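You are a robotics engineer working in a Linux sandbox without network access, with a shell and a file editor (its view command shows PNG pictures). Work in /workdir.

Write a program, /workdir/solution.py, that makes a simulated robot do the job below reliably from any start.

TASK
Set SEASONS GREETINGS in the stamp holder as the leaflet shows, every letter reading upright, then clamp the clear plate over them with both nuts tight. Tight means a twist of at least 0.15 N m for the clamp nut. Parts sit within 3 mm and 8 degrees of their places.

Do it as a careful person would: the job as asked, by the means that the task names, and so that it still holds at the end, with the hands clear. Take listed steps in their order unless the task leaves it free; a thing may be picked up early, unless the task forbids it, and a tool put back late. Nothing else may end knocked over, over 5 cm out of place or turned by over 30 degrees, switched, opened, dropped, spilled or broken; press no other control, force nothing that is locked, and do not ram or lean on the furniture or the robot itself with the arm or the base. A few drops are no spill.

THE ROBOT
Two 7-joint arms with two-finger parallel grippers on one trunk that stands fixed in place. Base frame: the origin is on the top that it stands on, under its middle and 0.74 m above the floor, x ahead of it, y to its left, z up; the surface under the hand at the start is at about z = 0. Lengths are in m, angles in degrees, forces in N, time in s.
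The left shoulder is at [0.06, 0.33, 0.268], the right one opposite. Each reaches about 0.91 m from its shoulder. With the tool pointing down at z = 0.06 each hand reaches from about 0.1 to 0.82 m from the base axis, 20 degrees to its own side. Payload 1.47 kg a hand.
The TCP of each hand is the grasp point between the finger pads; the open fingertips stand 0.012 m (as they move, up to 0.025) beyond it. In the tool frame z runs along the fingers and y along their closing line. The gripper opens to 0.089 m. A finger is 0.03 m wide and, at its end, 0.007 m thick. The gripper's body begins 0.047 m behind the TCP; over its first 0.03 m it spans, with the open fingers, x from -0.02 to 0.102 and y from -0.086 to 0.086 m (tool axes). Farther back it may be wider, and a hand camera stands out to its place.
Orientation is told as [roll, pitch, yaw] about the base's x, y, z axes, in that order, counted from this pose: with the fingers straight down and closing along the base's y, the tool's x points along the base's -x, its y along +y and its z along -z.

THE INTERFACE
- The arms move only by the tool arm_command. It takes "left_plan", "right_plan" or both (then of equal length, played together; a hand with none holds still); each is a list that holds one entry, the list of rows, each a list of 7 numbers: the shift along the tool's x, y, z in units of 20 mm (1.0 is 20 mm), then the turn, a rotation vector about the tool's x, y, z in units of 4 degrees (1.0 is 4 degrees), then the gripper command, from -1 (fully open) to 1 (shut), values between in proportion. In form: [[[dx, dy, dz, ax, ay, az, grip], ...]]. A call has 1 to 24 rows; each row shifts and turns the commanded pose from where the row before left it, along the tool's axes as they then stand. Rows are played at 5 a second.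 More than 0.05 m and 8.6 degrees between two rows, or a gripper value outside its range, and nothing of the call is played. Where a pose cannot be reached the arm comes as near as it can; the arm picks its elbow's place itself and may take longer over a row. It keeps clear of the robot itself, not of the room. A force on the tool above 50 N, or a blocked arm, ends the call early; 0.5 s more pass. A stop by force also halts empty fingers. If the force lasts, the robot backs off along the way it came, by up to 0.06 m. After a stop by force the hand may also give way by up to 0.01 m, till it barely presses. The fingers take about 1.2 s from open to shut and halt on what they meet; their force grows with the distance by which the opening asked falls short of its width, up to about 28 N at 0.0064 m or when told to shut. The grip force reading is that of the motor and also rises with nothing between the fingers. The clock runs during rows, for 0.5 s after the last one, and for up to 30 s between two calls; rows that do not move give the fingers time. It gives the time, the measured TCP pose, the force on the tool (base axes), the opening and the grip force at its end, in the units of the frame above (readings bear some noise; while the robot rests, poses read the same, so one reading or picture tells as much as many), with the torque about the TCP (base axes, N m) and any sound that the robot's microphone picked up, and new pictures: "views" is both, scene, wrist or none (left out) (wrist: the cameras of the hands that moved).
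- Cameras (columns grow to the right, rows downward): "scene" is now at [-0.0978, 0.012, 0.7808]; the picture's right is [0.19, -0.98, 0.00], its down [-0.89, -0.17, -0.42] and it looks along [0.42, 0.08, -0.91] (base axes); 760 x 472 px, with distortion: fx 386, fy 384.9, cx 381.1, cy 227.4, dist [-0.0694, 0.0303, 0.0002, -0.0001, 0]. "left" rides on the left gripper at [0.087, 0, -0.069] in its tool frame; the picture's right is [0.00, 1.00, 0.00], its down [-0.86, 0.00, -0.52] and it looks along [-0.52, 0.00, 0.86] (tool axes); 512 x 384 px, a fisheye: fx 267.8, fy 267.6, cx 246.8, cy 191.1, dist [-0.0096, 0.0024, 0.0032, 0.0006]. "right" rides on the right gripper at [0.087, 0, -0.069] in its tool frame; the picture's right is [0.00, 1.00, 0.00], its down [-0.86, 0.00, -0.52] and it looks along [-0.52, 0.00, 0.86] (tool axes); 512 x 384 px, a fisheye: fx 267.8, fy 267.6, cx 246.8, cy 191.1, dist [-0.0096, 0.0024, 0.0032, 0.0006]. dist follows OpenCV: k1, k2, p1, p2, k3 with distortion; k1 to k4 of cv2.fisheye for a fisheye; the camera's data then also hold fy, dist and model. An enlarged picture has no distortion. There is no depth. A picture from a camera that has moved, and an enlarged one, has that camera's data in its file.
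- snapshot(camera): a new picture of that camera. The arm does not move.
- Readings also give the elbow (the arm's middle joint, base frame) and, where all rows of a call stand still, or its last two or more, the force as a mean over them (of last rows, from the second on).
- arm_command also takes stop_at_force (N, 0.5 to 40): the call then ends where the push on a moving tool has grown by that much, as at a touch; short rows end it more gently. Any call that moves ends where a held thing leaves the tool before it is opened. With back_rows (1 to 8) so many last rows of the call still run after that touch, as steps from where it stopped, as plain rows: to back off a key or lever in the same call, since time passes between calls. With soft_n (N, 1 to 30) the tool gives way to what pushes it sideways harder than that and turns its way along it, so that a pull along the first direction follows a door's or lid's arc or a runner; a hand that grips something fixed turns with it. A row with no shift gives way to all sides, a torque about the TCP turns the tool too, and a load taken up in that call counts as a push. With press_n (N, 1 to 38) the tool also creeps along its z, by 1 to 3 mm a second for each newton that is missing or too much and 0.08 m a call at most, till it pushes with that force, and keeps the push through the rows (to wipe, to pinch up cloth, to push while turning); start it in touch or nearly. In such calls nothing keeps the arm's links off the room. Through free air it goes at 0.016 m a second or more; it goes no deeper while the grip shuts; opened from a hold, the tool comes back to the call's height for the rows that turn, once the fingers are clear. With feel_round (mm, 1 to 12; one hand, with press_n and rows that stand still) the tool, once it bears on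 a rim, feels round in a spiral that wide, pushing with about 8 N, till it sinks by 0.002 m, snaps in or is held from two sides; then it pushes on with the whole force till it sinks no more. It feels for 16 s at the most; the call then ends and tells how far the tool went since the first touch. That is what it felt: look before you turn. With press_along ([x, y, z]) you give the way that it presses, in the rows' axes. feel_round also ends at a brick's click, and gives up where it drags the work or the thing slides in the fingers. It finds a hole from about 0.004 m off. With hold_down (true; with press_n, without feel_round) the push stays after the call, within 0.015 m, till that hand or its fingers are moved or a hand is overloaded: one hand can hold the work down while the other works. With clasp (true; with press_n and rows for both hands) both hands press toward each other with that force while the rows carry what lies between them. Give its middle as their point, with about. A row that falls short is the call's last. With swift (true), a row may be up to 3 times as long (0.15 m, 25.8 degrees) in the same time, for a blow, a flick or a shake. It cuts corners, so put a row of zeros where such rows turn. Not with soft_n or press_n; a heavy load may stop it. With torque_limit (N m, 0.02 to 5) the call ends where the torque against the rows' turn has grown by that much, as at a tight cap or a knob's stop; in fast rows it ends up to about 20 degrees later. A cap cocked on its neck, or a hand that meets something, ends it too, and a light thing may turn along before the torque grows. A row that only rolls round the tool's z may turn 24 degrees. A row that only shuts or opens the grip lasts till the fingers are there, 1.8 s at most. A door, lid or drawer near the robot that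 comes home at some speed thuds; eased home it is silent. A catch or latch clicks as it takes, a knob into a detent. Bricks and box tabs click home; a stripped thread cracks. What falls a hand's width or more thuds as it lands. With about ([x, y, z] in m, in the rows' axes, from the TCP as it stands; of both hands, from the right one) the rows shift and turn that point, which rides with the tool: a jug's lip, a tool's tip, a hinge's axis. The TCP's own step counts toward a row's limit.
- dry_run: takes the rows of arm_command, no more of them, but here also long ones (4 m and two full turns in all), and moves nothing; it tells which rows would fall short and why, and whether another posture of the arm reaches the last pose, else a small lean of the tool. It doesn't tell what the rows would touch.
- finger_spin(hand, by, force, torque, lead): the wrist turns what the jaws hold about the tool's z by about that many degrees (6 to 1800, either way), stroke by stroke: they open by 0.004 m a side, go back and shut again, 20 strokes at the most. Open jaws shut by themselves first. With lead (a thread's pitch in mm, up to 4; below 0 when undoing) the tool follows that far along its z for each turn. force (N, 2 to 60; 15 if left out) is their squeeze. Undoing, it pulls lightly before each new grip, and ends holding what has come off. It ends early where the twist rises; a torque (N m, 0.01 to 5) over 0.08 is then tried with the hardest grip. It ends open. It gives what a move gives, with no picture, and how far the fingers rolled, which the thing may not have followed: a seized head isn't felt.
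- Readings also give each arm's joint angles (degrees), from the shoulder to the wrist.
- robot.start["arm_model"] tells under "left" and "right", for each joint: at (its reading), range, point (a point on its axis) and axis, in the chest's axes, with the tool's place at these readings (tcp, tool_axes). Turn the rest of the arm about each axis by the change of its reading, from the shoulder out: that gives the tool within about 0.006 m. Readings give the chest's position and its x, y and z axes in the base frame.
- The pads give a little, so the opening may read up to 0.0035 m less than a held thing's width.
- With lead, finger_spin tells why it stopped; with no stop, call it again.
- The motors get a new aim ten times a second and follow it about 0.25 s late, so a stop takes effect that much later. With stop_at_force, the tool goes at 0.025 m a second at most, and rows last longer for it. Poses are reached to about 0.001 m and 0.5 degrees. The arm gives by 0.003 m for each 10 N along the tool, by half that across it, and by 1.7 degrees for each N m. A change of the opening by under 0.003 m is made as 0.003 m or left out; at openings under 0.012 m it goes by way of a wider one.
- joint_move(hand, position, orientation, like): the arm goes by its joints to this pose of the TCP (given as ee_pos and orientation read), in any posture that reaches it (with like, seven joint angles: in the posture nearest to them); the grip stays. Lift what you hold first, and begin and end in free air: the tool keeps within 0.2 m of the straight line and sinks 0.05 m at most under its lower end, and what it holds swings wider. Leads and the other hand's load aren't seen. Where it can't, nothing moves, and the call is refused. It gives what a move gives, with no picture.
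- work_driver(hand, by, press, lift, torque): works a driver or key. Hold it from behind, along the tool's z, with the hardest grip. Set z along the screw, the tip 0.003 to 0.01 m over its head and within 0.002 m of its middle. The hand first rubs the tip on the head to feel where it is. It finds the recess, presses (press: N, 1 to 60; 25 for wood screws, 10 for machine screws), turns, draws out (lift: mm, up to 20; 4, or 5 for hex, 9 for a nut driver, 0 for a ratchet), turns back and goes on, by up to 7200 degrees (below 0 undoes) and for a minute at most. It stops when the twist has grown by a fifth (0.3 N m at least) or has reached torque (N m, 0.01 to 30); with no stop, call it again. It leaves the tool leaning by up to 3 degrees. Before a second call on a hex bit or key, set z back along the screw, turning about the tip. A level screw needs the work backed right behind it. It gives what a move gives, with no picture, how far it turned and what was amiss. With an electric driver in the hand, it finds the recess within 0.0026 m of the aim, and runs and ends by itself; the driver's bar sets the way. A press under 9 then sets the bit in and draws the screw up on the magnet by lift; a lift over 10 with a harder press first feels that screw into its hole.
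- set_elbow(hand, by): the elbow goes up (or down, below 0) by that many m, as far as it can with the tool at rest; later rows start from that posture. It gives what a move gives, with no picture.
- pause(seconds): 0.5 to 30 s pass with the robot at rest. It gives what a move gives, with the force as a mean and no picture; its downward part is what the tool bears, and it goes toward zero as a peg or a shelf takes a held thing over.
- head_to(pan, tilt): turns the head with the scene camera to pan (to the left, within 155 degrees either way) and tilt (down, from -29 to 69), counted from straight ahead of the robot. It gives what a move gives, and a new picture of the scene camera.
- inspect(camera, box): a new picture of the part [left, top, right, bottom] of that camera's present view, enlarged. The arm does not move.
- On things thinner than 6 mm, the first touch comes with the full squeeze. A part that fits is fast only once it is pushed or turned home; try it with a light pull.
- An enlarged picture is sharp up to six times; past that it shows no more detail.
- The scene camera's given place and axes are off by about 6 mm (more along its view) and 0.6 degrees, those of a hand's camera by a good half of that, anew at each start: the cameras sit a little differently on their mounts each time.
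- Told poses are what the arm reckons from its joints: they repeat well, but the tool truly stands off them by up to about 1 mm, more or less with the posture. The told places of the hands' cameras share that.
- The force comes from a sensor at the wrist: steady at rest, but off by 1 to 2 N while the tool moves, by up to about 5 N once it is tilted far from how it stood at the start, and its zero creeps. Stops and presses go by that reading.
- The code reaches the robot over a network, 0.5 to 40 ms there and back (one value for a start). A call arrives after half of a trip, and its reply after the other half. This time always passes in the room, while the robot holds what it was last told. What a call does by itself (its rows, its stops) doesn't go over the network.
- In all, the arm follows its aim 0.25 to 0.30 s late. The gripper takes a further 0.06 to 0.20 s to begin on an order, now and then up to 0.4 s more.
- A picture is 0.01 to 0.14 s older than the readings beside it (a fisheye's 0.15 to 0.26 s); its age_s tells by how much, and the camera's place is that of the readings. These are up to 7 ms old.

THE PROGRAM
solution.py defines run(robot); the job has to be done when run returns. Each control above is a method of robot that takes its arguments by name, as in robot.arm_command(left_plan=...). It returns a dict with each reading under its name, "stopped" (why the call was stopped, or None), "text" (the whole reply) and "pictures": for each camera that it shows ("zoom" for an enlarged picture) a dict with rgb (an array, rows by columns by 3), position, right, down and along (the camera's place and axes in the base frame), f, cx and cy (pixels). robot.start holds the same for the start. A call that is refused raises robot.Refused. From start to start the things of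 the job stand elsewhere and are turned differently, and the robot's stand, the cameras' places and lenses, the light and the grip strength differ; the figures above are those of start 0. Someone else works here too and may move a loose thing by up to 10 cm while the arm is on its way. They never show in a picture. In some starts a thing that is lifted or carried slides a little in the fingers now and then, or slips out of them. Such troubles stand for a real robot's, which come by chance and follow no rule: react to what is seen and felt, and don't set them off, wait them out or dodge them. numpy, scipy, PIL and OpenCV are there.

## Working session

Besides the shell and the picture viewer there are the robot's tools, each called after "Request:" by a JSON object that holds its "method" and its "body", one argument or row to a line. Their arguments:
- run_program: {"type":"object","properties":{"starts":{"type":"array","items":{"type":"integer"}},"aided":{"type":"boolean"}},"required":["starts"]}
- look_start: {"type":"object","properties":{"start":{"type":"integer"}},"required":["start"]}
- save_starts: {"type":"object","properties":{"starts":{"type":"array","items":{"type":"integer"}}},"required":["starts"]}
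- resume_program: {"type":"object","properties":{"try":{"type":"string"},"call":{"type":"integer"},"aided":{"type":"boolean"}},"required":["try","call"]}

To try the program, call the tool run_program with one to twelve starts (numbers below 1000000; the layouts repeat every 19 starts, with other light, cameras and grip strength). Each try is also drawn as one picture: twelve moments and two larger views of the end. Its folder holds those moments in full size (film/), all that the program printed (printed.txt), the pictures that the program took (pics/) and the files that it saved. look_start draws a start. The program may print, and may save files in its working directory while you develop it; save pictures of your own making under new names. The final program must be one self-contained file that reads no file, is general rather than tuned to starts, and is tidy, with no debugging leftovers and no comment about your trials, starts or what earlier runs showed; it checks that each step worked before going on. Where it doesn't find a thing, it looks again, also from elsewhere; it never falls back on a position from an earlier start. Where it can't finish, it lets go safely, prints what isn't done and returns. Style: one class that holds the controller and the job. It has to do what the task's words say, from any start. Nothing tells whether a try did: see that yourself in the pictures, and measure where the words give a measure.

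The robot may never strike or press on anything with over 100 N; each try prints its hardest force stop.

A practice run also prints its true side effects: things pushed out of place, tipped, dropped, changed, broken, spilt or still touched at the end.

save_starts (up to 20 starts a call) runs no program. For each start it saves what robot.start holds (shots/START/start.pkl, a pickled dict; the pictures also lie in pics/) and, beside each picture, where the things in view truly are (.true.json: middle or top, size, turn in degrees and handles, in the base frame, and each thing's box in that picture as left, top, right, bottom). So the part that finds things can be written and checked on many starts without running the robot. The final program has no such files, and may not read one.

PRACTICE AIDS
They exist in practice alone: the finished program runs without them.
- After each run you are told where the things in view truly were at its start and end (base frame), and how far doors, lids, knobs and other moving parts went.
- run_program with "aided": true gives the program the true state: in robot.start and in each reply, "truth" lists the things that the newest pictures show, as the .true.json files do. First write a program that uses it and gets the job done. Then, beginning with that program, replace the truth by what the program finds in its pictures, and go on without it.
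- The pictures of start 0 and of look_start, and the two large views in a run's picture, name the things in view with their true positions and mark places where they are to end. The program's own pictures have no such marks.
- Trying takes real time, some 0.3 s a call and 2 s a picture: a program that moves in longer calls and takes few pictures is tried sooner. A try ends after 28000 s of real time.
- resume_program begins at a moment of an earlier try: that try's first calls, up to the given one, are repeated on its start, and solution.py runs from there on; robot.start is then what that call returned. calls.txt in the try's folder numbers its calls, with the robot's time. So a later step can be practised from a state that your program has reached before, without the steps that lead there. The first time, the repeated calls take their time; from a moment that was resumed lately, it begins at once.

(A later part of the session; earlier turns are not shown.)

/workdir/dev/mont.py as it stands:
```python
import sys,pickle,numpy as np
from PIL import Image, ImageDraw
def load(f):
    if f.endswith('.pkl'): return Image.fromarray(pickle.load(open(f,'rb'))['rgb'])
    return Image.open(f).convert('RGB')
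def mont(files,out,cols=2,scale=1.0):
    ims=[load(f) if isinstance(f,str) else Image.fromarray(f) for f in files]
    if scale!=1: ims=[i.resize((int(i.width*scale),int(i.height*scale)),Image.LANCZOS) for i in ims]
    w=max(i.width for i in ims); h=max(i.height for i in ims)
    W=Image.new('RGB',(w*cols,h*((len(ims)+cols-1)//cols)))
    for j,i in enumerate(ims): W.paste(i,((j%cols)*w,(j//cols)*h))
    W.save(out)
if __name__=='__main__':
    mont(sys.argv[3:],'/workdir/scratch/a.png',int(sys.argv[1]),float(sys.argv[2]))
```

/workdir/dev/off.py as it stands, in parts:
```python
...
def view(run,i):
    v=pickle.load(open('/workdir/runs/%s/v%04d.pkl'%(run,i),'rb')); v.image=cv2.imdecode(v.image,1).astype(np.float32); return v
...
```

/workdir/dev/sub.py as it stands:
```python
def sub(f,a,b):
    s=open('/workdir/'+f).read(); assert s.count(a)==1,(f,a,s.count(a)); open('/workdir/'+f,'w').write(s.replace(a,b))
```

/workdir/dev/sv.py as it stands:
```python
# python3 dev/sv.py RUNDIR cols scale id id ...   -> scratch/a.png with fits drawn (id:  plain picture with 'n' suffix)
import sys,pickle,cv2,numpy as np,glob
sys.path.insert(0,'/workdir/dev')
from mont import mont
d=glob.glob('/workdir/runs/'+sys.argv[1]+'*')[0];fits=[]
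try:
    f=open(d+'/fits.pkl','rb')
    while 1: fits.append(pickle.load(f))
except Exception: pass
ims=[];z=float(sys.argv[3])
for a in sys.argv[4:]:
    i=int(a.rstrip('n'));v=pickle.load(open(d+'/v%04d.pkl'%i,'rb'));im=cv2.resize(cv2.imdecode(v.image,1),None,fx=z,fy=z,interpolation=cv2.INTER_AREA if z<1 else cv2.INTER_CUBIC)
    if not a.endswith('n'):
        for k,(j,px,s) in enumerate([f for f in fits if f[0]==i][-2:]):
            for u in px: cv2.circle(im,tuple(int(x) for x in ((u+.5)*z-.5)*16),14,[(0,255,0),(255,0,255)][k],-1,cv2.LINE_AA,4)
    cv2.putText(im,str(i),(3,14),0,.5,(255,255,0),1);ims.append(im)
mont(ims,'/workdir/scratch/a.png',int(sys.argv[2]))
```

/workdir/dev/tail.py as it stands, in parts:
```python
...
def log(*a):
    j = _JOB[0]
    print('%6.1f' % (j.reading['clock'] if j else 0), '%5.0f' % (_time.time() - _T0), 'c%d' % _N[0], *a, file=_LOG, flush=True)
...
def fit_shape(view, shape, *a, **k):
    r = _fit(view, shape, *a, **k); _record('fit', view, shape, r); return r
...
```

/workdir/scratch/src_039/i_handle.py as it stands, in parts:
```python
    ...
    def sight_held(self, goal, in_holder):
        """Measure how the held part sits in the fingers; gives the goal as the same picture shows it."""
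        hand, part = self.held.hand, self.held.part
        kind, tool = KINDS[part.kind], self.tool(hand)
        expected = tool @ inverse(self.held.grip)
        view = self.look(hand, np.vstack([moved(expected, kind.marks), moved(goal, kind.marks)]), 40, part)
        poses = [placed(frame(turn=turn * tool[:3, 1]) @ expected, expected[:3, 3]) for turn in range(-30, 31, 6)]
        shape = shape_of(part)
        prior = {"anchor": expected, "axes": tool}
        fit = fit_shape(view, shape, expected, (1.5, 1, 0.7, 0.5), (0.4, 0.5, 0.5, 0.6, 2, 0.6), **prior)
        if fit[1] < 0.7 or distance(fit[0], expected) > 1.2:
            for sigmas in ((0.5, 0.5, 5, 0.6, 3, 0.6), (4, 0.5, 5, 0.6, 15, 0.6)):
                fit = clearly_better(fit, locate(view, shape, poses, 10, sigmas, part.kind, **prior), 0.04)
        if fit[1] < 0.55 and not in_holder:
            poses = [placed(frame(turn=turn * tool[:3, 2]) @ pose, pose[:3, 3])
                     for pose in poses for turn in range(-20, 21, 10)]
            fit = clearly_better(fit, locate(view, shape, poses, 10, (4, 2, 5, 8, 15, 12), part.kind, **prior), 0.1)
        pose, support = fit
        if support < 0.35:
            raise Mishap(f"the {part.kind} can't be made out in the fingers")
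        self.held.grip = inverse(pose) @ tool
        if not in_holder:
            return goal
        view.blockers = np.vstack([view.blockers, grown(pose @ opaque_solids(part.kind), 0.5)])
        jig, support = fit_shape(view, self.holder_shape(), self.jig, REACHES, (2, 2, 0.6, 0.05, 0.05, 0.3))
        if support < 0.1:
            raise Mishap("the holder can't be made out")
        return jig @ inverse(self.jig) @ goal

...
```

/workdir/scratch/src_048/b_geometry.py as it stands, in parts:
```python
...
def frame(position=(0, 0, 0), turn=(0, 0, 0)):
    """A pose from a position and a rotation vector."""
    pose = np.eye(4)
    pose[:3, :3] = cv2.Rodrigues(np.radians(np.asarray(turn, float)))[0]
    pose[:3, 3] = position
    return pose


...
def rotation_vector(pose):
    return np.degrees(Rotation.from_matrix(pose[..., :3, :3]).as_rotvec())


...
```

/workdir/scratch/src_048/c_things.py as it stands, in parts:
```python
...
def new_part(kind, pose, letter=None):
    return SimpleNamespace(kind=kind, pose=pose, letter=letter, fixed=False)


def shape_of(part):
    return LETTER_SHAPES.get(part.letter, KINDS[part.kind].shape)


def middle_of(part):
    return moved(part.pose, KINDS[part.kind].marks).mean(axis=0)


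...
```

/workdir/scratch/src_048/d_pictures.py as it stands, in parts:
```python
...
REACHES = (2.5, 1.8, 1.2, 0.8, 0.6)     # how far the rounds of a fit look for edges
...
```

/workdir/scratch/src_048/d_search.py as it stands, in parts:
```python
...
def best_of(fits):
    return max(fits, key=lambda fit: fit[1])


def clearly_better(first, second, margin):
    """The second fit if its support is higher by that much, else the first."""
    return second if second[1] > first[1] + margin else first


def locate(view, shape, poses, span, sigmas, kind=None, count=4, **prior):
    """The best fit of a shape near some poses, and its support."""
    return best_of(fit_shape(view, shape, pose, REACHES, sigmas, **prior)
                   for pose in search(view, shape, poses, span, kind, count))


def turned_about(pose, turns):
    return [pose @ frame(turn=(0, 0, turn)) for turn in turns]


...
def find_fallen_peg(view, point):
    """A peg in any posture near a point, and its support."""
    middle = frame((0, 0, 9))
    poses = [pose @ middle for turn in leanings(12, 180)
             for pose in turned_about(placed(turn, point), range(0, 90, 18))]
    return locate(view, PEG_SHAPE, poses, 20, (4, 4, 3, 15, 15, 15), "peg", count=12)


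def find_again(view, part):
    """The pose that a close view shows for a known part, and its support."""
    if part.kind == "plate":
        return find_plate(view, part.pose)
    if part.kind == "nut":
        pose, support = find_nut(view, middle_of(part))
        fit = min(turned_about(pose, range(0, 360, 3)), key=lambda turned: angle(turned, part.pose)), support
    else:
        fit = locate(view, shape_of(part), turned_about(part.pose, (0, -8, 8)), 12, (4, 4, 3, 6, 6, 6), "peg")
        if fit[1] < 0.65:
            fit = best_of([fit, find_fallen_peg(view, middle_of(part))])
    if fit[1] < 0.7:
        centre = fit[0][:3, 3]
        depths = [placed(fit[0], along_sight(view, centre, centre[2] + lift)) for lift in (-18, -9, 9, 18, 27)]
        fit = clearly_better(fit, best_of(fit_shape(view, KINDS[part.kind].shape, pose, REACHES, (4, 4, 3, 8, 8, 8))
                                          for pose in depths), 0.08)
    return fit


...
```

```bash
cd /workdir && cat > /tmp/e1.py <<'EOF'
exec(open('dev/sub.py').read())
sub('src/d_search.py', """        fit = locate(view, shape_of(part), turned_about(part.pose, (0, -8, 8)), 12, (4, 4, 3, 6, 6, 6), "peg")
        if fit[1] < 0.65:
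            fit = best_of([fit, find_fallen_peg(view, middle_of(part))])
""", """        shape = shape_of(part)
        fit = best_of([fit_shape(view, shape, part.pose, REACHES, (1, 1, 1, 2, 2, 2)),
                       locate(view, shape, turned_about(part.pose, (0, -8, 8)), 12, (4, 4, 3, 6, 6, 6), "peg")])
        if fit[1] < 0.65:
            fit = clearly_better(fit, find_fallen_peg(view, middle_of(part)), 0.04)
""")
EOF
python3 /tmp/e1.py && python3 dev/build.py dev/tail.py && cat > /tmp/t1.py <<'EOF'
exec(open('/workdir/dev/off.py').read())
P=frame((433.08,301.22,34.85),(87.8,23.2,23.2))
for i in (214,233,243,238,326):
    v=view('048_start134',i)
    p,sup=find_again(v,new_part('peg',P)); print(i,p[:3,3],rotation_vector(p),'%.2f'%sup)
EOF
python3 /tmp/t1.py; (for r in 048_start138 048_start134; do OMP_NUM_THREADS=1 timeout 500 python3 dev/kin.py $r > /tmp/k_$r.txt 2>&1 & done; wait; cat /tmp/k_048*.txt); awk 'length>116{print FILENAME": "FNR}' src/*.py; cp -r src scratch/src_049
```

```text
1984 lines
214 [432.2 301.5  33.9] [88.5 23.1 23.1] 0.73
233 [432.3 301.1  34.2] [88.5 23.4 23. ] 0.68
243 [430.4 304.   33.1] [88.4 23.4 22.8] 0.78
238 [433.  301.2  34.1] [88.5 22.5 23.5] 0.86
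326 [432.  302.   33.5] [87.9 23.4 23.4] 0.86
048_start134 layout 1 {} OK 17s swings 85
     l FINAL O[305, -161, 37] t0 0/0->[411, 40, 40] t0
     l FINAL G[256, -252, 37] t0 0/0->[369, 140, 40] t0
     l aside peg[558, 361, 8] t90 0/0->[432, 301, 35] t90
     l aside peg[432, 301, 35] t90 45/45->[475, 105, 37] t0
     r aside peg[571, -187, 8] t90 8/8->[380, -136, 35] t90
     r aside peg[380, -136, 35] t90 45/45->[475, -55, 37] t0
048_start138 layout 5 {} OK 13s swings 73
     r FINAL E[251, 155, 37] t0 0/0->[361, 100, 40] t0
     r aside peg[502, -244, 8] t180 37/53->[381, -197, 35] t90
     r aside peg[381, -197, 35] t90 45/45->[377, -189, 54] t0
     l FINAL O[264, -256, 37] t0 0/0->[361, 40, 40] t0
     l FINAL G[199, -248, 37] t0 0/0->[319, 140, 40] t0
     r FINAL E[244, 359, 37] t0 0/0->[319, 80, 40] t0
```

Request:
{"method": "run_program", "body": {
  "starts": [152,156,158,142,144,146,149,157,154,155,147,141]
}}

```text
start 152: the program ran to its end; ended at 1046 s after 477 calls; force stops 0; side effects: none; picture: runs/049_start152/film.png
truly, at the start (base frame, m): peg letter s middle [0.399, 0.128, 0.028], turned -3.0 degrees; peg letter e middle [0.293, 0.307, 0.028], turned 160.0 degrees; peg letter a middle [0.233, -0.286, 0.028], turned 174.0 degrees; peg letter s middle [0.405, 0.187, 0.032], turned -90.0 degrees; peg letter o middle [0.306, -0.309, 0.028], turned 4.0 degrees; peg letter n middle [0.442, -0.265, 0.028], turned 29.0 degrees; peg letter s middle [0.445, -0.21, 0.028], turned -90.0 degrees; peg letter g middle [0.231, 0.303, 0.028], turned -90.0 degrees; peg letter r middle [0.423, -0.043, 0.028], turned 175.0 degrees; peg letter e middle [0.374, -0.301, 0.028], turned -45.0 degrees; peg letter e middle [0.371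, 0.329, 0.028], turned -65.0 degrees; peg letter t middle [0.405, 0.235, 0.032], turned -180.0 degrees; peg letter i middle [0.259, -0.03, 0.028], turned -91.0 degrees; peg letter n middle [0.441, 0.272, 0.028], turned 37.0 degrees; peg letter g middle [0.254, -0.151, 0.028], turned -65.0 degrees; peg letter s middle [0.28, -0.101, 0.028], turned -173.0 degrees
truly, at the end (base frame, m): peg letter s middle [0.361, 0.011, 0.031], turned -90.0 degrees; peg letter e middle [0.361, 0.05, 0.031], turned -89.0 degrees; peg letter a middle [0.361, 0.031, 0.031], turned -90.0 degrees; peg letter s middle [0.319, -0.07, 0.031], turned -90.0 degrees; peg letter o middle [0.361, -0.009, 0.031], turned -90.0 degrees; peg letter n middle [0.361, -0.029, 0.031], turned 90.0 degrees; peg letter s middle [0.361, 0.071, 0.031], turned -90.0 degrees; peg letter g middle [0.319, -0.05, 0.03], turned -90.0 degrees; peg letter r middle [0.319, 0.071, 0.03], turned -90.0 degrees; peg letter e middle [0.319, 0.031, 0.03], turned -90.0 degrees; peg letter e middle [0.319, 0.05, 0.03], turned -90.0 degrees; peg letter t middle [0.319, 0.011, 0.03], turned -90.0 degrees; peg letter i middle [0.319, -0.009, 0.03], turned -90.0 degrees; peg letter n middle [0.319, -0.029, 0.03], turned -90.0 degrees; peg letter g middle [0.319, 0.09, 0.03], turned -90.0 degrees; peg letter s middle [0.361, -0.049, 0.031], turned -90.0 degrees
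The letters are set and the plate is clamped.

start 156: the program ran to its end; ended at 1084 s after 506 calls; force stops 0; side effects: none; picture: runs/049_start156/film.png
truly, at the start (base frame, m): peg letter s middle [0.315, -0.164, 0.028], turned 97.0 degrees; peg letter e middle [0.496, 0.201, 0.028], turned 93.0 degrees; peg letter a middle [0.4, -0.265, 0.032], turned -90.0 degrees; peg letter s middle [0.476, 0.11, 0.028], turned -178.0 degrees; peg letter o middle [0.31, -0.311, 0.028], turned -55.0 degrees; peg letter n middle [0.489, -0.33, 0.028], turned -95.0 degrees; peg letter s middle [0.307, -0.233, 0.028], turned 54.0 degrees; peg letter g middle [0.484, 0.328, 0.008], turned -95.0 degrees; peg letter r middle [0.487, 0.031, 0.028], turned 24.0 degrees; peg letter e middle [0.4, -0.313, 0.032], turned 0.0 degrees; peg letter e middle [0.37, 0.268, 0.028], turned -83.0 degrees; peg letter t middle [0.428, 0.259, 0.028], turned -19.0 degrees; peg letter i middle [0.308, -0.081, 0.028], turned -13.0 degrees; peg letter n middle [0.307, 0.259, 0.028], turned -27.0 degrees; peg letter g middle [0.446, -0.352, 0.028], turned -140.0 degrees; peg letter s middle [0.501, -0.252, 0.028], turned -148.0 degrees
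truly, at the end (base frame, m): peg letter s middle [0.411, -0.1, 0.031], turned -90.0 degrees; peg letter e middle [0.411, 0.0, 0.03], turned -90.0 degrees; peg letter a middle [0.411, -0.02, 0.031], turned -90.0 degrees; peg letter s middle [0.411, -0.04, 0.031], turned -90.0 degrees; peg letter o middle [0.411, -0.06, 0.031], turned -90.0 degrees; peg letter n middle [0.411, -0.08, 0.031], turned -90.0 degrees; peg letter s middle [0.411, 0.02, 0.031], turned -90.0 degrees; peg letter g middle [0.369, -0.1, 0.03], turned -90.0 degrees; peg letter r middle [0.369, 0.02, 0.03], turned -90.0 degrees; peg letter e middle [0.369, -0.02, 0.03], turned -90.0 degrees; peg letter e middle [0.369, 0.0, 0.03], turned -90.0 degrees; peg letter t middle [0.369, -0.04, 0.03], turned -90.0 degrees; peg letter i middle [0.369, -0.06, 0.03], turned -90.0 degrees; peg letter n middle [0.369, -0.08, 0.03], turned -90.0 degrees; peg letter g middle [0.37, 0.04, 0.03], turned -90.0 degrees; peg letter s middle [0.369, -0.12, 0.03], turned -90.0 degrees
Trouble: the right hand was stopped on its way
The letters are set and the plate is clamped.

start 158: the program ran to its end; ended at 1048 s after 475 calls; force stops 0; side effects: none; picture: runs/049_start158/film.png
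truly, at the start (base frame, m): peg letter s middle [0.485, 0.152, 0.028], turned 163.0 degrees; peg letter e middle [0.4, 0.235, 0.032], turned 0.0 degrees; peg letter a middle [0.434, -0.309, 0.028], turned -72.0 degrees; peg letter s middle [0.324, -0.016, 0.028], turned -145.0 degrees; peg letter o middle [0.314, -0.232, 0.028], turned -27.0 degrees; peg letter n middle [0.274, -0.27, 0.028], turned 84.0 degrees; peg letter s middle [0.312, -0.099, 0.028], turned 162.0 degrees; peg letter g middle [0.27, 0.329, 0.028], turned 24.0 degrees; peg letter r middle [0.501, 0.105, 0.028], turned 147.0 degrees; peg letter e middle [0.279, -0.302, 0.028], turned -20.0 degrees; peg letter e middle [0.382, 0.314, 0.028], turned 92.0 degrees; peg letter t middle [0.57, 0.293, 0.018], turned -19.0 degrees; peg letter i middle [0.483, 0.017, 0.028], turned 68.0 degrees; peg letter n middle [0.234, 0.31, 0.028], turned 47.0 degrees; peg letter g middle [0.5, -0.247, 0.028], turned 98.0 degrees; peg letter s middle [0.322, 0.034, 0.028], turned 48.0 degrees
truly, at the end (base frame, m): peg letter s middle [0.369, -0.07, 0.03], turned -90.0 degrees; peg letter e middle [0.411, 0.05, 0.03], turned -90.0 degrees; peg letter a middle [0.411, 0.031, 0.03], turned -90.0 degrees; peg letter s middle [0.411, -0.049, 0.03], turned -90.0 degrees; peg letter o middle [0.411, -0.009, 0.03], turned 90.0 degrees; peg letter n middle [0.411, -0.03, 0.03], turned -91.0 degrees; peg letter s middle [0.411, 0.071, 0.03], turned -90.0 degrees; peg letter g middle [0.369, -0.049, 0.031], turned -90.0 degrees; peg letter r middle [0.369, 0.071, 0.03], turned -90.0 degrees; peg letter e middle [0.369, 0.03, 0.03], turned -90.0 degrees; peg letter e middle [0.369, 0.05, 0.03], turned -90.0 degrees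; peg letter t middle [0.369, 0.011, 0.03], turned -90.0 degrees; peg letter i middle [0.369, -0.01, 0.03], turned 90.0 degrees; peg letter n middle [0.369, -0.03, 0.03], turned -90.0 degrees; peg letter g middle [0.369, 0.09, 0.03], turned -90.0 degrees; peg letter s middle [0.411, 0.011, 0.03], turned -90.0 degrees
Trouble: the left hand was stopped on its way
The letters are set and the plate is clamped.

start 142: the program ran to its end; ended at 1103 s after 525 calls; force stops 0; side effects: none; picture: runs/049_start142/film.png
truly, at the start (base frame, m): peg letter s middle [0.308, 0.24, 0.028], turned -168.0 degrees; peg letter e middle [0.446, 0.357, 0.028], turned -69.0 degrees; peg letter a middle [0.473, -0.295, 0.008], turned -100.0 degrees; peg letter s middle [0.503, 0.193, 0.028], turned -113.0 degrees; peg letter o middle [0.547, -0.206, 0.008], turned -136.0 degrees; peg letter n middle [0.303, -0.147, 0.028], turned -174.0 degrees; peg letter s middle [0.509, -0.071, 0.028], turned 48.0 degrees; peg letter g middle [0.312, 0.355, 0.028], turned 153.0 degrees; peg letter r middle [0.454, 0.144, 0.028], turned -104.0 degrees; peg letter e middle [0.362, -0.258, 0.028], turned 78.0 degrees; peg letter e middle [0.352, 0.379, 0.028], turned 149.0 degrees; peg letter t middle [0.502, 0.369, 0.028], turned 6.0 degrees; peg letter i middle [0.501, -0.141, 0.028], turned 67.0 degrees; peg letter n middle [0.506, 0.286, 0.028], turned 119.0 degrees; peg letter g middle [0.304, -0.312, 0.008], turned 53.0 degrees; peg letter s middle [0.311, -0.116, 0.028], turned 88.0 degrees
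truly, at the end (base frame, m): peg letter s middle [0.411, 0.12, 0.03], turned -90.0 degrees; peg letter e middle [0.411, 0.1, 0.031], turned -90.0 degrees; peg letter a middle [0.411, 0.08, 0.031], turned -90.0 degrees; peg letter s middle [0.411, 0.06, 0.031], turned -91.0 degrees; peg letter o middle [0.411, 0.04, 0.031], turned -90.0 degrees; peg letter n middle [0.411, 0.02, 0.031], turned -90.0 degrees; peg letter s middle [0.411, 0.0, 0.031], turned -90.0 degrees; peg letter g middle [0.37, 0.14, 0.03], turned -90.0 degrees; peg letter r middle [0.37, 0.12, 0.03], turned -90.0 degrees; peg letter e middle [0.369, 0.08, 0.03], turned -90.0 degrees; peg letter e middle [0.37, 0.1, 0.03], turned -90.0 degrees; peg letter t middle [0.369, 0.06, 0.03], turned -90.0 degrees; peg letter i middle [0.369, 0.04, 0.03], turned 90.0 degrees; peg letter n middle [0.369, 0.02, 0.03], turned 90.0 degrees; peg letter g middle [0.369, 0.0, 0.03], turned -90.0 degrees; peg letter s middle [0.369, -0.02, 0.03], turned -91.0 degrees
The letters are set and the plate is clamped.

start 144: the program ran to its end; ended at 1061 s after 509 calls; force stops 0; side effects: none; picture: runs/049_start144/film.png
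truly, at the start (base frame, m): peg letter s middle [0.453, 0.065, 0.028], turned -88.0 degrees; peg letter e middle [0.184, 0.295, 0.028], turned 5.0 degrees; peg letter a middle [0.35, -0.215, 0.032], turned -90.0 degrees; peg letter s middle [0.412, 0.139, 0.028], turned -119.0 degrees; peg letter o middle [0.441, -0.265, 0.028], turned 89.0 degrees; peg letter n middle [0.398, -0.295, 0.028], turned -147.0 degrees; peg letter s middle [0.455, -0.046, 0.028], turned 180.0 degrees; peg letter g middle [0.274, 0.316, 0.028], turned -10.0 degrees; peg letter r middle [0.408, -0.023, 0.028], turned 35.0 degrees; peg letter e middle [0.35, -0.263, 0.032], turned 0.0 degrees; peg letter e middle [0.394, 0.308, 0.028], turned 151.0 degrees; peg letter t middle [0.306, 0.322, 0.028], turned 165.0 degrees; peg letter i middle [0.269, -0.17, 0.028], turned -67.0 degrees; peg letter n middle [0.459, 0.232, 0.028], turned -155.0 degrees; peg letter g middle [0.254, -0.21, 0.028], turned -14.0 degrees; peg letter s middle [0.423, -0.095, 0.028], turned -141.0 degrees
truly, at the end (base frame, m): peg letter s middle [0.361, 0.01, 0.03], turned -90.0 degrees; peg letter e middle [0.319, 0.05, 0.03], turned -90.0 degrees; peg letter a middle [0.361, 0.03, 0.031], turned -90.0 degrees; peg letter s middle [0.361, 0.07, 0.031], turned -90.0 degrees; peg letter o middle [0.361, -0.01, 0.031], turned 90.0 degrees; peg letter n middle [0.319, -0.03, 0.03], turned -90.0 degrees; peg letter s middle [0.319, -0.07, 0.03], turned -90.0 degrees; peg letter g middle [0.319, -0.05, 0.03], turned -90.0 degrees; peg letter r middle [0.319, 0.071, 0.03], turned -90.0 degrees; peg letter e middle [0.319, 0.03, 0.03], turned -90.0 degrees; peg letter e middle [0.361, 0.05, 0.031], turned -90.0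 degrees; peg letter t middle [0.319, 0.01, 0.03], turned -90.0 degrees; peg letter i middle [0.319, -0.01, 0.03], turned -90.0 degrees; peg letter n middle [0.361, -0.03, 0.031], turned 90.0 degrees; peg letter g middle [0.319, 0.09, 0.03], turned -90.0 degrees; peg letter s middle [0.361, -0.05, 0.031], turned -90.0 degrees
Trouble: the right hand was stopped on its way
The letters are set and the plate is clamped.

start 146: the program ran to its end; ended at 975 s after 437 calls; force stops 0; side effects: none; picture: runs/049_start146/film.png
truly, at the start (base frame, m): peg letter s middle [0.451, -0.053, 0.028], turned 136.0 degrees; peg letter e middle [0.245, 0.361, 0.028], turned 67.0 degrees; peg letter a middle [0.49, -0.229, 0.028], turned 175.0 degrees; peg letter s middle [0.38, -0.094, 0.028], turned 111.0 degrees; peg letter o middle [0.26, -0.22, 0.028], turned 168.0 degrees; peg letter n middle [0.519, -0.198, 0.018], turned 8.0 degrees; peg letter s middle [0.484, -0.124, 0.028], turned -134.0 degrees; peg letter g middle [0.3, 0.216, 0.028], turned 146.0 degrees; peg letter r middle [0.484, 0.104, 0.028], turned -146.0 degrees; peg letter e middle [0.421, -0.239, 0.028], turned -108.0 degrees; peg letter e middle [0.358, 0.363, 0.028], turned 77.0 degrees; peg letter t middle [0.452, 0.371, 0.028], turned 159.0 degrees; peg letter i middle [0.452, -0.087, 0.028], turned 176.0 degrees; peg letter n middle [0.518, 0.347, 0.018], turned -25.0 degrees; peg letter g middle [0.322, -0.241, 0.028], turned 0.0 degrees; peg letter s middle [0.505, 0.025, 0.028], turned 52.0 degrees
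truly, at the end (base frame, m): peg letter s middle [0.411, 0.0, 0.03], turned -90.0 degrees; peg letter e middle [0.369, 0.1, 0.03], turned -90.0 degrees; peg letter a middle [0.411, 0.08, 0.031], turned -90.0 degrees; peg letter s middle [0.411, 0.12, 0.031], turned -90.0 degrees; peg letter o middle [0.411, 0.04, 0.031], turned -90.0 degrees; peg letter n middle [0.411, 0.02, 0.031], turned 90.0 degrees; peg letter s middle [0.369, -0.02, 0.03], turned -90.0 degrees; peg letter g middle [0.369, 0.0, 0.03], turned -90.0 degrees; peg letter r middle [0.369, 0.12, 0.03], turned -90.0 degrees; peg letter e middle [0.369, 0.08, 0.03], turned -90.0 degrees; peg letter e middle [0.411, 0.1, 0.031], turned -90.0 degrees; peg letter t middle [0.369, 0.06, 0.03], turned -90.0 degrees; peg letter i middle [0.369, 0.04, 0.03], turned 90.0 degrees; peg letter n middle [0.369, 0.02, 0.03], turned -90.0 degrees; peg letter g middle [0.369, 0.14, 0.03], turned -90.0 degrees; peg letter s middle [0.411, 0.06, 0.031], turned -90.0 degrees
The letters are set and the plate is clamped.

start 149: the program ran to its end; ended at 972 s after 442 calls; force stops 0; side effects: none; picture: runs/049_start149/film.png
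truly, at the start (base frame, m): peg letter s middle [0.468, 0.198, 0.028], turned 38.0 degrees; peg letter e middle [0.303, 0.346, 0.028], turned -120.0 degrees; peg letter a middle [0.497, -0.246, 0.028], turned -39.0 degrees; peg letter s middle [0.501, 0.16, 0.028], turned -55.0 degrees; peg letter o middle [0.5, -0.174, 0.028], turned -170.0 degrees; peg letter n middle [0.455, -0.165, 0.032], turned -90.0 degrees; peg letter s middle [0.33, 0.008, 0.028], turned 117.0 degrees; peg letter g middle [0.486, 0.329, 0.028], turned 136.0 degrees; peg letter r middle [0.468, 0.0, 0.028], turned 49.0 degrees; peg letter e middle [0.353, -0.256, 0.028], turned 35.0 degrees; peg letter e middle [0.249, 0.345, 0.028], turned -46.0 degrees; peg letter t middle [0.452, 0.373, 0.028], turned -27.0 degrees; peg letter i middle [0.337, -0.088, 0.028], turned -156.0 degrees; peg letter n middle [0.304, 0.293, 0.028], turned -78.0 degrees; peg letter g middle [0.306, -0.207, 0.028], turned 56.0 degrees; peg letter s middle [0.489, -0.071, 0.028], turned -68.0 degrees
truly, at the end (base frame, m): peg letter s middle [0.411, 0.119, 0.03], turned -90.0 degrees; peg letter e middle [0.411, 0.099, 0.031], turned -90.0 degrees; peg letter a middle [0.411, 0.08, 0.031], turned -90.0 degrees; peg letter s middle [0.369, -0.02, 0.03], turned -90.0 degrees; peg letter o middle [0.411, 0.04, 0.031], turned -91.0 degrees; peg letter n middle [0.411, 0.019, 0.031], turned -90.0 degrees; peg letter s middle [0.411, 0.059, 0.031], turned -90.0 degrees; peg letter g middle [0.369, 0.0, 0.03], turned -90.0 degrees; peg letter r middle [0.37, 0.12, 0.03], turned -90.0 degrees; peg letter e middle [0.369, 0.08, 0.03], turned -90.0 degrees; peg letter e middle [0.369, 0.1, 0.03], turned -90.0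 degrees; peg letter t middle [0.369, 0.06, 0.03], turned -90.0 degrees; peg letter i middle [0.369, 0.04, 0.03], turned -90.0 degrees; peg letter n middle [0.369, 0.02, 0.03], turned -90.0 degrees; peg letter g middle [0.37, 0.14, 0.03], turned -90.0 degrees; peg letter s middle [0.411, 0.0, 0.031], turned -90.0 degrees
The letters are set and the plate is clamped.

start 157: the program ran to its end; ended at 1101 s after 505 calls; force stops 0; side effects: none; picture: runs/049_start157/film.png
truly, at the start (base frame, m): peg letter s middle [0.444, 0.179, 0.028], turned 127.0 degrees; peg letter e middle [0.251, 0.155, 0.028], turned -63.0 degrees; peg letter a middle [0.503, -0.243, 0.018], turned -144.0 degrees; peg letter s middle [0.4, 0.143, 0.028], turned -3.0 degrees; peg letter o middle [0.265, -0.256, 0.028], turned 122.0 degrees; peg letter n middle [0.354, -0.242, 0.028], turned 128.0 degrees; peg letter s middle [0.42, 0.019, 0.028], turned 93.0 degrees; peg letter g middle [0.323, 0.37, 0.028], turned 50.0 degrees; peg letter r middle [0.458, 0.276, 0.028], turned -105.0 degrees; peg letter e middle [0.253, 0.051, 0.028], turned -25.0 degrees; peg letter e middle [0.244, 0.359, 0.028], turned -107.0 degrees; peg letter t middle [0.458, 0.374, 0.028], turned 40.0 degrees; peg letter i middle [0.295, -0.117, 0.032], turned -90.0 degrees; peg letter n middle [0.414, 0.358, 0.028], turned -19.0 degrees; peg letter g middle [0.199, -0.248, 0.028], turned 94.0 degrees; peg letter s middle [0.451, -0.008, 0.028], turned 72.0 degrees
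truly, at the end (base frame, m): peg letter s middle [0.361, 0.12, 0.03], turned -90.0 degrees; peg letter e middle [0.361, 0.101, 0.031], turned -90.0 degrees; peg letter a middle [0.361, 0.081, 0.031], turned -90.0 degrees; peg letter s middle [0.319, -0.02, 0.03], turned -90.0 degrees; peg letter o middle [0.361, 0.04, 0.031], turned 90.0 degrees; peg letter n middle [0.361, 0.02, 0.031], turned 90.0 degrees; peg letter s middle [0.361, 0.061, 0.031], turned -90.0 degrees; peg letter g middle [0.319, 0.0, 0.03], turned -90.0 degrees; peg letter r middle [0.319, 0.121, 0.03], turned -90.0 degrees; peg letter e middle [0.319, 0.101, 0.03], turned -90.0 degrees; peg letter e middle [0.319, 0.081, 0.03], turned -90.0 degrees; peg letter t middle [0.319, 0.06, 0.03], turned -90.0 degrees; peg letter i middle [0.319, 0.041, 0.03], turned -90.0 degrees; peg letter n middle [0.319, 0.02, 0.03], turned -90.0 degrees; peg letter g middle [0.319, 0.14, 0.03], turned -90.0 degrees; peg letter s middle [0.361, 0.001, 0.031], turned -90.0 degrees
The letters are set and the plate is clamped.

start 154: the program ran to its end; ended at 1449 s after 670 calls; force stops 0; side effects: none; picture: runs/049_start154/film.png
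truly, at the start (base frame, m): peg letter s middle [0.453, 0.094, 0.028], turned -58.0 degrees; peg letter e middle [0.264, 0.252, 0.028], turned 59.0 degrees; peg letter a middle [0.302, -0.32, 0.028], turned 105.0 degrees; peg letter s middle [0.523, 0.088, 0.008], turned -67.0 degrees; peg letter o middle [0.258, -0.341, 0.028], turned -153.0 degrees; peg letter n middle [0.425, -0.348, 0.028], turned 89.0 degrees; peg letter s middle [0.5, -0.216, 0.028], turned -68.0 degrees; peg letter g middle [0.463, 0.265, 0.018], turned 107.0 degrees; peg letter r middle [0.483, 0.03, 0.028], turned -120.0 degrees; peg letter e middle [0.385, -0.359, 0.028], turned -18.0 degrees; peg letter e middle [0.376, 0.266, 0.028], turned 52.0 degrees; peg letter t middle [0.307, 0.207, 0.028], turned 77.0 degrees; peg letter i middle [0.474, -0.034, 0.028], turned -125.0 degrees; peg letter n middle [0.508, 0.21, 0.028], turned 45.0 degrees; peg letter g middle [0.348, -0.354, 0.028], turned 140.0 degrees; peg letter s middle [0.465, -0.18, 0.028], turned 51.0 degrees
truly, at the end (base frame, m): peg letter s middle [0.411, -0.039, 0.03], turned -90.0 degrees; peg letter e middle [0.369, 0.001, 0.03], turned -90.0 degrees; peg letter a middle [0.411, -0.02, 0.031], turned -90.0 degrees; peg letter s middle [0.368, -0.12, 0.031], turned -90.0 degrees; peg letter o middle [0.411, -0.059, 0.031], turned -90.0 degrees; peg letter n middle [0.411, -0.079, 0.031], turned 90.0 degrees; peg letter s middle [0.41, -0.099, 0.031], turned -91.0 degrees; peg letter g middle [0.368, -0.099, 0.031], turned -90.0 degrees; peg letter r middle [0.369, 0.021, 0.031], turned -90.0 degrees; peg letter e middle [0.369, -0.019, 0.031], turned -90.0 degrees; peg letter e middle [0.411, 0.0, 0.03],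 turned -90.0 degrees; peg letter t middle [0.369, -0.039, 0.031], turned -90.0 degrees; peg letter i middle [0.369, -0.06, 0.031], turned -90.0 degrees; peg letter n middle [0.369, -0.079, 0.031], turned 90.0 degrees; peg letter g middle [0.369, 0.041, 0.03], turned -90.0 degrees; peg letter s middle [0.411, 0.021, 0.03], turned -90.0 degrees
Trouble: the left camera does not show the holder
Trouble: the left camera does not show the holder
Trouble: the left camera does not show the holder
Trouble: the left camera does not show the holder
Trouble: the left hand was stopped on its way
Trouble: the left hand was stopped on its way
Trouble: a peg is not where it was seen
The letters are set and the plate is clamped.

start 155: the program ran to its end; ended at 1101 s after 510 calls; force stops 0; side effects: none; picture: runs/049_start155/film.png
truly, at the start (base frame, m): peg letter s middle [0.488, 0.245, 0.028], turned 148.0 degrees; peg letter e middle [0.265, 0.341, 0.028], turned -69.0 degrees; peg letter a middle [0.249, -0.232, 0.028], turned -17.0 degrees; peg letter s middle [0.478, 0.136, 0.028], turned 50.0 degrees; peg letter o middle [0.406, -0.254, 0.028], turned 91.0 degrees; peg letter n middle [0.316, -0.185, 0.028], turned -91.0 degrees; peg letter s middle [0.5, -0.083, 0.028], turned -108.0 degrees; peg letter g middle [0.3, 0.208, 0.028], turned 120.0 degrees; peg letter r middle [0.503, 0.028, 0.028], turned 91.0 degrees; peg letter e middle [0.4, -0.213, 0.032], turned 0.0 degrees; peg letter e middle [0.268, 0.415, 0.008], turned 108.0 degrees; peg letter t middle [0.419, 0.374, 0.028], turned -39.0 degrees; peg letter i middle [0.326, 0.103, 0.028], turned 166.0 degrees; peg letter n middle [0.509, 0.364, 0.028], turned -86.0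 degrees; peg letter g middle [0.337, -0.249, 0.028], turned 118.0 degrees; peg letter s middle [0.487, -0.121, 0.028], turned 44.0 degrees
truly, at the end (base frame, m): peg letter s middle [0.411, 0.119, 0.03], turned -90.0 degrees; peg letter e middle [0.411, 0.1, 0.031], turned -90.0 degrees; peg letter a middle [0.411, 0.08, 0.031], turned -90.0 degrees; peg letter s middle [0.411, 0.059, 0.031], turned -90.0 degrees; peg letter o middle [0.411, 0.039, 0.031], turned 90.0 degrees; peg letter n middle [0.41, 0.02, 0.031], turned -90.0 degrees; peg letter s middle [0.41, 0.0, 0.031], turned -90.0 degrees; peg letter g middle [0.369, 0.14, 0.03], turned -91.0 degrees; peg letter r middle [0.369, 0.12, 0.03], turned -91.0 degrees; peg letter e middle [0.369, 0.1, 0.03], turned -90.0 degrees; peg letter e middle [0.369, 0.08, 0.03], turned -90.0 degrees; peg letter t middle [0.369, 0.06, 0.03], turned -90.0 degrees; peg letter i middle [0.369, 0.04, 0.03], turned -90.0 degrees; peg letter n middle [0.369, 0.02, 0.03], turned -90.0 degrees; peg letter g middle [0.368, 0.0, 0.03], turned -90.0 degrees; peg letter s middle [0.369, -0.02, 0.03], turned -90.0 degrees
The letters are set and the plate is clamped.

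start 147: the program ran to its end; ended at 1012 s after 479 calls; force stops 0; side effects: none; picture: runs/049_start147/film.png
truly, at the start (base frame, m): peg letter s middle [0.376, 0.067, 0.028], turned 6.0 degrees; peg letter e middle [0.151, 0.25, 0.028], turned 27.0 degrees; peg letter a middle [0.2, -0.27, 0.028], turned -67.0 degrees; peg letter s middle [0.219, 0.116, 0.028], turned 71.0 degrees; peg letter o middle [0.371, -0.342, 0.028], turned -98.0 degrees; peg letter n middle [0.355, -0.265, 0.032], turned -90.0 degrees; peg letter s middle [0.366, -0.112, 0.028], turned 91.0 degrees; peg letter g middle [0.463, 0.271, 0.008], turned -78.0 degrees; peg letter r middle [0.388, -0.037, 0.028], turned -24.0 degrees; peg letter e middle [0.329, -0.339, 0.028], turned -92.0 degrees; peg letter e middle [0.448, 0.204, 0.008], turned -71.0 degrees; peg letter t middle [0.304, 0.274, 0.028], turned -161.0 degrees; peg letter i middle [0.245, -0.217, 0.032], turned -90.0 degrees; peg letter n middle [0.187, 0.274, 0.028], turned 155.0 degrees; peg letter g middle [0.254, -0.341, 0.028], turned 42.0 degrees; peg letter s middle [0.379, -0.165, 0.028], turned 39.0 degrees
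truly, at the end (base frame, m): peg letter s middle [0.311, -0.101, 0.03], turned -90.0 degrees; peg letter e middle [0.311, 0.0, 0.03], turned -90.0 degrees; peg letter a middle [0.311, -0.021, 0.03], turned -90.0 degrees; peg letter s middle [0.269, -0.12, 0.031], turned -90.0 degrees; peg letter o middle [0.311, -0.06, 0.03], turned -91.0 degrees; peg letter n middle [0.311, -0.08, 0.031], turned -90.0 degrees; peg letter s middle [0.311, -0.04, 0.03], turned -90.0 degrees; peg letter g middle [0.269, -0.1, 0.031], turned -90.0 degrees; peg letter r middle [0.269, 0.02, 0.03], turned -90.0 degrees; peg letter e middle [0.269, 0.0, 0.03], turned -90.0 degrees; peg letter e middle [0.269, -0.02, 0.03], turned -90.0 degrees; peg letter t middle [0.269, -0.04, 0.03], turned -91.0 degrees; peg letter i middle [0.269, -0.06, 0.03], turned -90.0 degrees; peg letter n middle [0.269, -0.08, 0.031], turned 90.0 degrees; peg letter g middle [0.269, 0.04, 0.03], turned -90.0 degrees; peg letter s middle [0.311, 0.02, 0.03], turned -90.0 degrees
The letters are set and the plate is clamped.

start 141: the program ran to its end; ended at 1059 s after 476 calls; force stops 0; side effects: none; picture: runs/049_start141/film.png
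truly, at the start (base frame, m): peg letter s middle [0.499, 0.086, 0.028], turned -31.0 degrees; peg letter e middle [0.233, 0.345, 0.028], turned -88.0 degrees; peg letter a middle [0.402, -0.251, 0.028], turned -77.0 degrees; peg letter s middle [0.494, 0.174, 0.028], turned -115.0 degrees; peg letter o middle [0.264, -0.232, 0.028], turned -165.0 degrees; peg letter n middle [0.471, -0.25, 0.028], turned 44.0 degrees; peg letter s middle [0.318, 0.136, 0.028], turned -158.0 degrees; peg letter g middle [0.506, 0.298, 0.028], turned -127.0 degrees; peg letter r middle [0.32, 0.198, 0.028], turned 82.0 degrees; peg letter e middle [0.361, -0.244, 0.028], turned -36.0 degrees; peg letter e middle [0.352, 0.356, 0.028], turned 71.0 degrees; peg letter t middle [0.492, 0.367, 0.028], turned 176.0 degrees; peg letter i middle [0.527, 0.136, 0.016], turned 4.0 degrees; peg letter n middle [0.377, 0.433, 0.008], turned -159.0 degrees; peg letter g middle [0.502, -0.161, 0.028], turned -20.0 degrees; peg letter s middle [0.307, -0.125, 0.028], turned 157.0 degrees
truly, at the end (base frame, m): peg letter s middle [0.411, 0.06, 0.03], turned -90.0 degrees; peg letter e middle [0.369, 0.1, 0.03], turned -90.0 degrees; peg letter a middle [0.411, 0.08, 0.031], turned -90.0 degrees; peg letter s middle [0.369, -0.02, 0.03], turned -90.0 degrees; peg letter o middle [0.411, 0.04, 0.031], turned -90.0 degrees; peg letter n middle [0.411, 0.02, 0.031], turned 90.0 degrees; peg letter s middle [0.411, 0.0, 0.031], turned -90.0 degrees; peg letter g middle [0.369, 0.0, 0.03], turned -90.0 degrees; peg letter r middle [0.37, 0.12, 0.03], turned -90.0 degrees; peg letter e middle [0.369, 0.08, 0.03], turned -90.0 degrees; peg letter e middle [0.411, 0.1, 0.031], turned -90.0 degrees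; peg letter t middle [0.369, 0.06, 0.03], turned -90.0 degrees; peg letter i middle [0.369, 0.04, 0.03], turned -90.0 degrees; peg letter n middle [0.369, 0.02, 0.03], turned 90.0 degrees; peg letter g middle [0.37, 0.14, 0.03], turned -90.0 degrees; peg letter s middle [0.411, 0.12, 0.031], turned -90.0 degrees
The letters are set and the plate is clamped.
```

```bash
cd /workdir; grep "stopped.*\(left the tool\|blocked\|too hard\|overload\)\|NEAR WALL\|REFUSED" runs/049*/log.txt | grep -v finger_spin | cut -c1-170; grep -v "glide\|travel" runs/049_start154/log.txt | head -48 | cut -c1-140
```

```text
runs/049_start144/log.txt: 437.6   465 c307   stopped joint_move stopped (right hand): the held thing left the tool; the commanded pose is now the measured one [[0.3, 0.0
runs/049_start144/log.txt:1005.1  1183 c484   text fingers rolled: 140.0 | strokes: 4 | stopped: it turns too hard, or the strokes slip, at about 0.23 N m
runs/049_start154/log.txt: 262.5   265 c179   stopped joint_move stopped (left hand): the held thing left the tool; the commanded pose is now the measured one [[0.2, -0.3
runs/049_start154/log.txt: 547.5   571 c362   stopped joint_move stopped (left hand): the held thing left the tool; the commanded pose is now the measured one [[-3.0, -6.
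runs/049_start156/log.txt: 389.3   408 c266   stopped joint_move stopped (right hand): the held thing left the tool; the commanded pose is now the measured one [[-0.3, 0.
runs/049_start157/log.txt: 990.7  1188 c469   text fingers rolled: 120.0 | strokes: 3 | stopped: it turns too hard, or the strokes slip, at about 0.25 N m
runs/049_start158/log.txt: 351.4   382 c236   stopped joint_move stopped (left hand): the held thing left the tool; the commanded pose is now the measured one [[0.3, -0.2
   0.0     0 c0 begin 23:39:40
  14.7    14 c8     locate v8 sup 0.55 [384.87 -39.69  -4.53] [-0.  -0.2 -0.7]
  14.7    14 c8     fit v8 sup 0.81 [385.64 -40.08  -4.12] [-0.2 -0.1  0. ]
  18.4    17 c11     locate v11 sup 0.32 [383.64 -40.08  -2.86] [-0.4 -0.2 -2. ]
  18.4    17 c11     fit v11 sup 0.49 [384.25 -39.77  -3.59] [-0.3  0.7 -0.7]
  23.9    22 c14     locate v14 sup 0.71 [394.31 -40.3   -3.6 ] [0.3 0.  0.2]
  23.9    22 c14     fit v14 sup 0.91 [394.34 -40.32  -3.66] [0.2 0.3 0.1]
  26.1    25 c17     locate v17 sup 0.94 [394.78 -40.35  -3.84] [0.1 0.2 0.1]
  26.1    25 c17     fit v17 sup 0.94 [394.78 -40.34  -3.83] [0.1 0.2 0.1]
  26.1    25 c17 MISHAP in calibrate_hand the left camera does not show the holder
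  26.1    25 c17 RECOVER holds False
  35.5    38 c24     locate v24 sup 0.54 [385.12 -39.85  -4.55] [-0.1 -0.5 -0.6]
  35.5    38 c24     fit v24 sup 0.82 [385.7  -40.17  -3.96] [-0.2  0.   0.1]
  38.5    41 c27     locate v27 sup 0.33 [383.86 -40.06  -2.35] [-0.6 -0.3 -2.1]
  38.5    41 c27     fit v27 sup 0.46 [384.44 -39.51  -3.33] [-0.3  0.6 -1. ]
  44.8    46 c30     locate v30 sup 0.71 [394.28 -39.58  -1.64] [ 1.1 -0.2  0.3]
  44.8    46 c30     fit v30 sup 0.91 [394.14 -40.38  -3.76] [0.3 0.2 0.1]
  47.0    48 c33     locate v33 sup 0.95 [394.63 -40.61  -3.75] [0.2 0.1 0.2]
  47.0    48 c33     fit v33 sup 0.95 [394.63 -40.61  -3.75] [0.2 0.1 0.2]
  47.0    48 c33 MISHAP in calibrate_hand the left camera does not show the holder
  47.0    48 c33 RECOVER holds False
  57.6    58 c40     locate v40 sup 0.47 [384.43 -40.05  -4.4 ] [-0.2 -0.5 -0.8]
  57.6    58 c40     fit v40 sup 0.79 [385.31 -40.39  -3.94] [-0.2 -0.1 -0. ]
  60.0    61 c43     locate v43 sup 0.31 [383.88 -39.94  -3.02] [-0.5 -0.9 -2.6]
  60.0    61 c43     fit v43 sup 0.37 [384.41 -39.86  -3.12] [-0.4 -0.  -1.7]
  65.6    65 c46     locate v46 sup 0.90 [394.45 -40.15  -3.29] [0.4 0.2 0.1]
  65.6    65 c46     fit v46 sup 0.90 [394.44 -40.15  -3.29] [0.4 0.3 0.1]
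  69.4    67 c49     locate v49 sup 0.94 [394.36 -39.24  -3.83] [0.2 0.1 0.1]
  69.4    67 c49     fit v49 sup 0.94 [394.36 -39.24  -3.83] [0.2 0.1 0.1]
  69.4    67 c49 MISHAP in calibrate_hand the left camera does not show the holder
  69.4    67 c49 RECOVER holds False
  78.7    76 c56     locate v56 sup 0.50 [385.08 -39.6   -4.61] [-0.  -0.6 -0.6]
  78.7    76 c56     fit v56 sup 0.79 [385.77 -39.93  -3.88] [-0.2  0.   0.1]
  82.4    80 c59     locate v59 sup 0.30 [383.86 -41.49  -0.47] [-1.  -0.9 -3.3]
  82.4    80 c59     fit v59 sup 0.27 [383.87 -41.11  -1.1 ] [-0.9 -0.9 -3.1]
  87.9    84 c62     locate v62 sup 0.91 [394.   -40.07  -3.64] [0.3 0.2 0.2]
  87.9    84 c62     fit v62 sup 0.91 [394.   -40.07  -3.65] [0.3 0.2 0.2]
  90.3    86 c65     locate v65 sup 0.94 [394.78 -40.58  -3.94] [0.1 0.1 0.1]
  90.3    86 c65     fit v65 sup 0.95 [394.77 -40.57  -3.91] [0.1 0.1 0.1]
  90.3    86 c65 MISHAP in calibrate_hand the left camera does not show the holder
  90.3    86 c65 RECOVER holds False
  99.6    96 c72     locate v72 sup 0.55 [385.31 -39.79  -4.7 ] [-0.1 -0.6 -0.6]
  99.6    96 c72     fit v72 sup 0.82 [385.77 -40.11  -4.05] [-0.3 -0.1  0. ]
 103.4    99 c75     locate v75 sup 0.36 [383.87 -40.4   -2.77] [-0.6 -0.  -2. ]
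 103.4   100 c75     fit v75 sup 0.53 [384.36 -39.44  -4.74] [-0.2  0.4 -0.8]
 108.9   104 c78     locate v78 sup 0.91 [394.16 -40.3   -3.36] [0.3 0.3 0.1]
 108.9   104 c78     fit v78 sup 0.91 [394.16 -40.3   -3.35] [0.3 0.3 0.1]
 111.2   107 c81     locate v81 sup 0.94 [394.47 -40.26  -3.64] [0.2 0.  0.1]
```

```bash
cd /workdir && python3 dev/sv.py 049_start154 2 1 8 11 14 59; grep "calib \|prepared" runs/049_start154/log.txt | cut -c1-200; python3 - <<'EOF'
import glob,re,numpy as np
rows=[]
for f in sorted(glob.glob('/workdir/runs/04[89]*/log.txt')+glob.glob('/workdir/runs/039*/log.txt')):
    t=open(f).read().split(' prepared ')[0]
    s=[float(x) for x in re.findall(r' fit v\d+ sup ([\d.]+)',t)]
    c=re.findall(r'calib (\w+) \[(.*?)\] \[(.*?)\]',t)
    print(f.split('/')[3],s[:8],[ (h[0],np.round(np.array(a.split(),float),1).tolist()) for h,a,b in c][-2:]) if s and min(s)<0.75 else None
EOF
```

```text
 111.2   107 c81 calib left [-5.9   1.18 -3.56] [-0.2  0.3  0.4] jig [389.96 -40.15  -0.  ] [-0.   0.  -0.2]
 134.5   124 c95 calib right [-0.51  0.42  1.52] [ 0.1  0.6 -0.5] jig [391.06 -39.66  -0.  ] [ 0. -0.  0.]
 136.8   129 c98 prepared [0.13 0.29 3.31] [-1.1 -0.2 -0.1] leaflet [148.62  53.63   0.98] [-0.   0.4 -0.1]
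039_start100 [0.74, 0.8, 0.85, 0.89, 0.92, 0.92, 0.78, 0.94] [('l', [0.4, -1.2, -0.2]), ('r', [-1.5, 1.0, -4.4])]
039_start103 [0.81, 0.87, 0.89, 0.91, 0.86, 0.9, 0.69, 0.89] [('l', [-6.0, 3.1, 3.8]), ('r', [1.8, 3.2, -4.8])]
039_start105 [0.72, 0.81, 0.87, 0.92, 0.89, 0.91, 0.76, 0.92] [('l', [1.1, 2.4, 4.6]), ('r', [0.8, -1.6, -0.1])]
039_start109 [0.81, 0.92, 0.92, 0.96, 0.84, 0.84, 0.74, 0.89] [('l', [-0.4, 2.1, -2.9]), ('r', [-0.5, 4.9, -1.7])]
039_start112 [0.75, 0.85, 0.86, 0.94, 0.87, 0.91, 0.68, 0.91] [('l', [-3.7, 0.5, 1.7]), ('r', [-0.6, -0.6, -6.3])]
039_start113 [0.74, 0.77, 0.85, 0.85, 0.91, 0.9, 0.84, 0.95] [('l', [2.6, -1.0, -1.0]), ('r', [5.1, 2.0, 9.1])]
039_start116 [0.77, 0.82, 0.92, 0.93, 0.81, 0.78, 0.7, 0.77] [('l', [7.4, 0.2, -1.1]), ('r', [-1.5, 1.0, 4.1])]
048_start129 [0.74, 0.87, 0.86, 0.93, 0.89, 0.93, 0.75, 0.92] [('l', [-2.2, -2.6, 3.2]), ('r', [0.6, -1.1, -5.0])]
048_start136 [0.74, 0.8, 0.86, 0.9, 0.84, 0.85, 0.75, 0.86] [('l', [-1.1, 3.0, -1.8]), ('r', [-2.0, 0.3, 1.3])]
049_start141 [0.67, 0.88, 0.69, 0.95, 0.9, 0.92, 0.87, 0.9] [('l', [-1.5, 1.1, -1.3]), ('r', [1.1, 3.7, 1.7])]
049_start142 [0.8, 0.9, 0.89, 0.97, 0.78, 0.84, 0.73, 0.84] [('l', [-1.3, 1.4, -2.7]), ('r', [-0.9, 0.9, 9.4])]
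049_start144 [0.81, 0.92, 0.92, 0.96, 0.86, 0.88, 0.68, 0.9] [('l', [-2.0, 2.5, -0.9]), ('r', [1.1, 1.6, 4.8])]
049_start146 [0.74, 0.78, 0.84, 0.86, 0.89, 0.9, 0.76, 0.89] [('l', [3.8, -1.8, 0.9]), ('r', [-3.0, 4.7, 2.0])]
049_start147 [0.73, 0.91, 0.92, 0.96, 0.88, 0.87, 0.79, 0.91] [('l', [2.4, 0.2, 0.1]), ('r', [0.8, -1.8, 7.7])]
049_start154 [0.81, 0.49, 0.91, 0.94, 0.82, 0.46, 0.91, 0.95] [('l', [-5.9, 1.2, -3.6]), ('r', [-0.5, 0.4, 1.5])]
```

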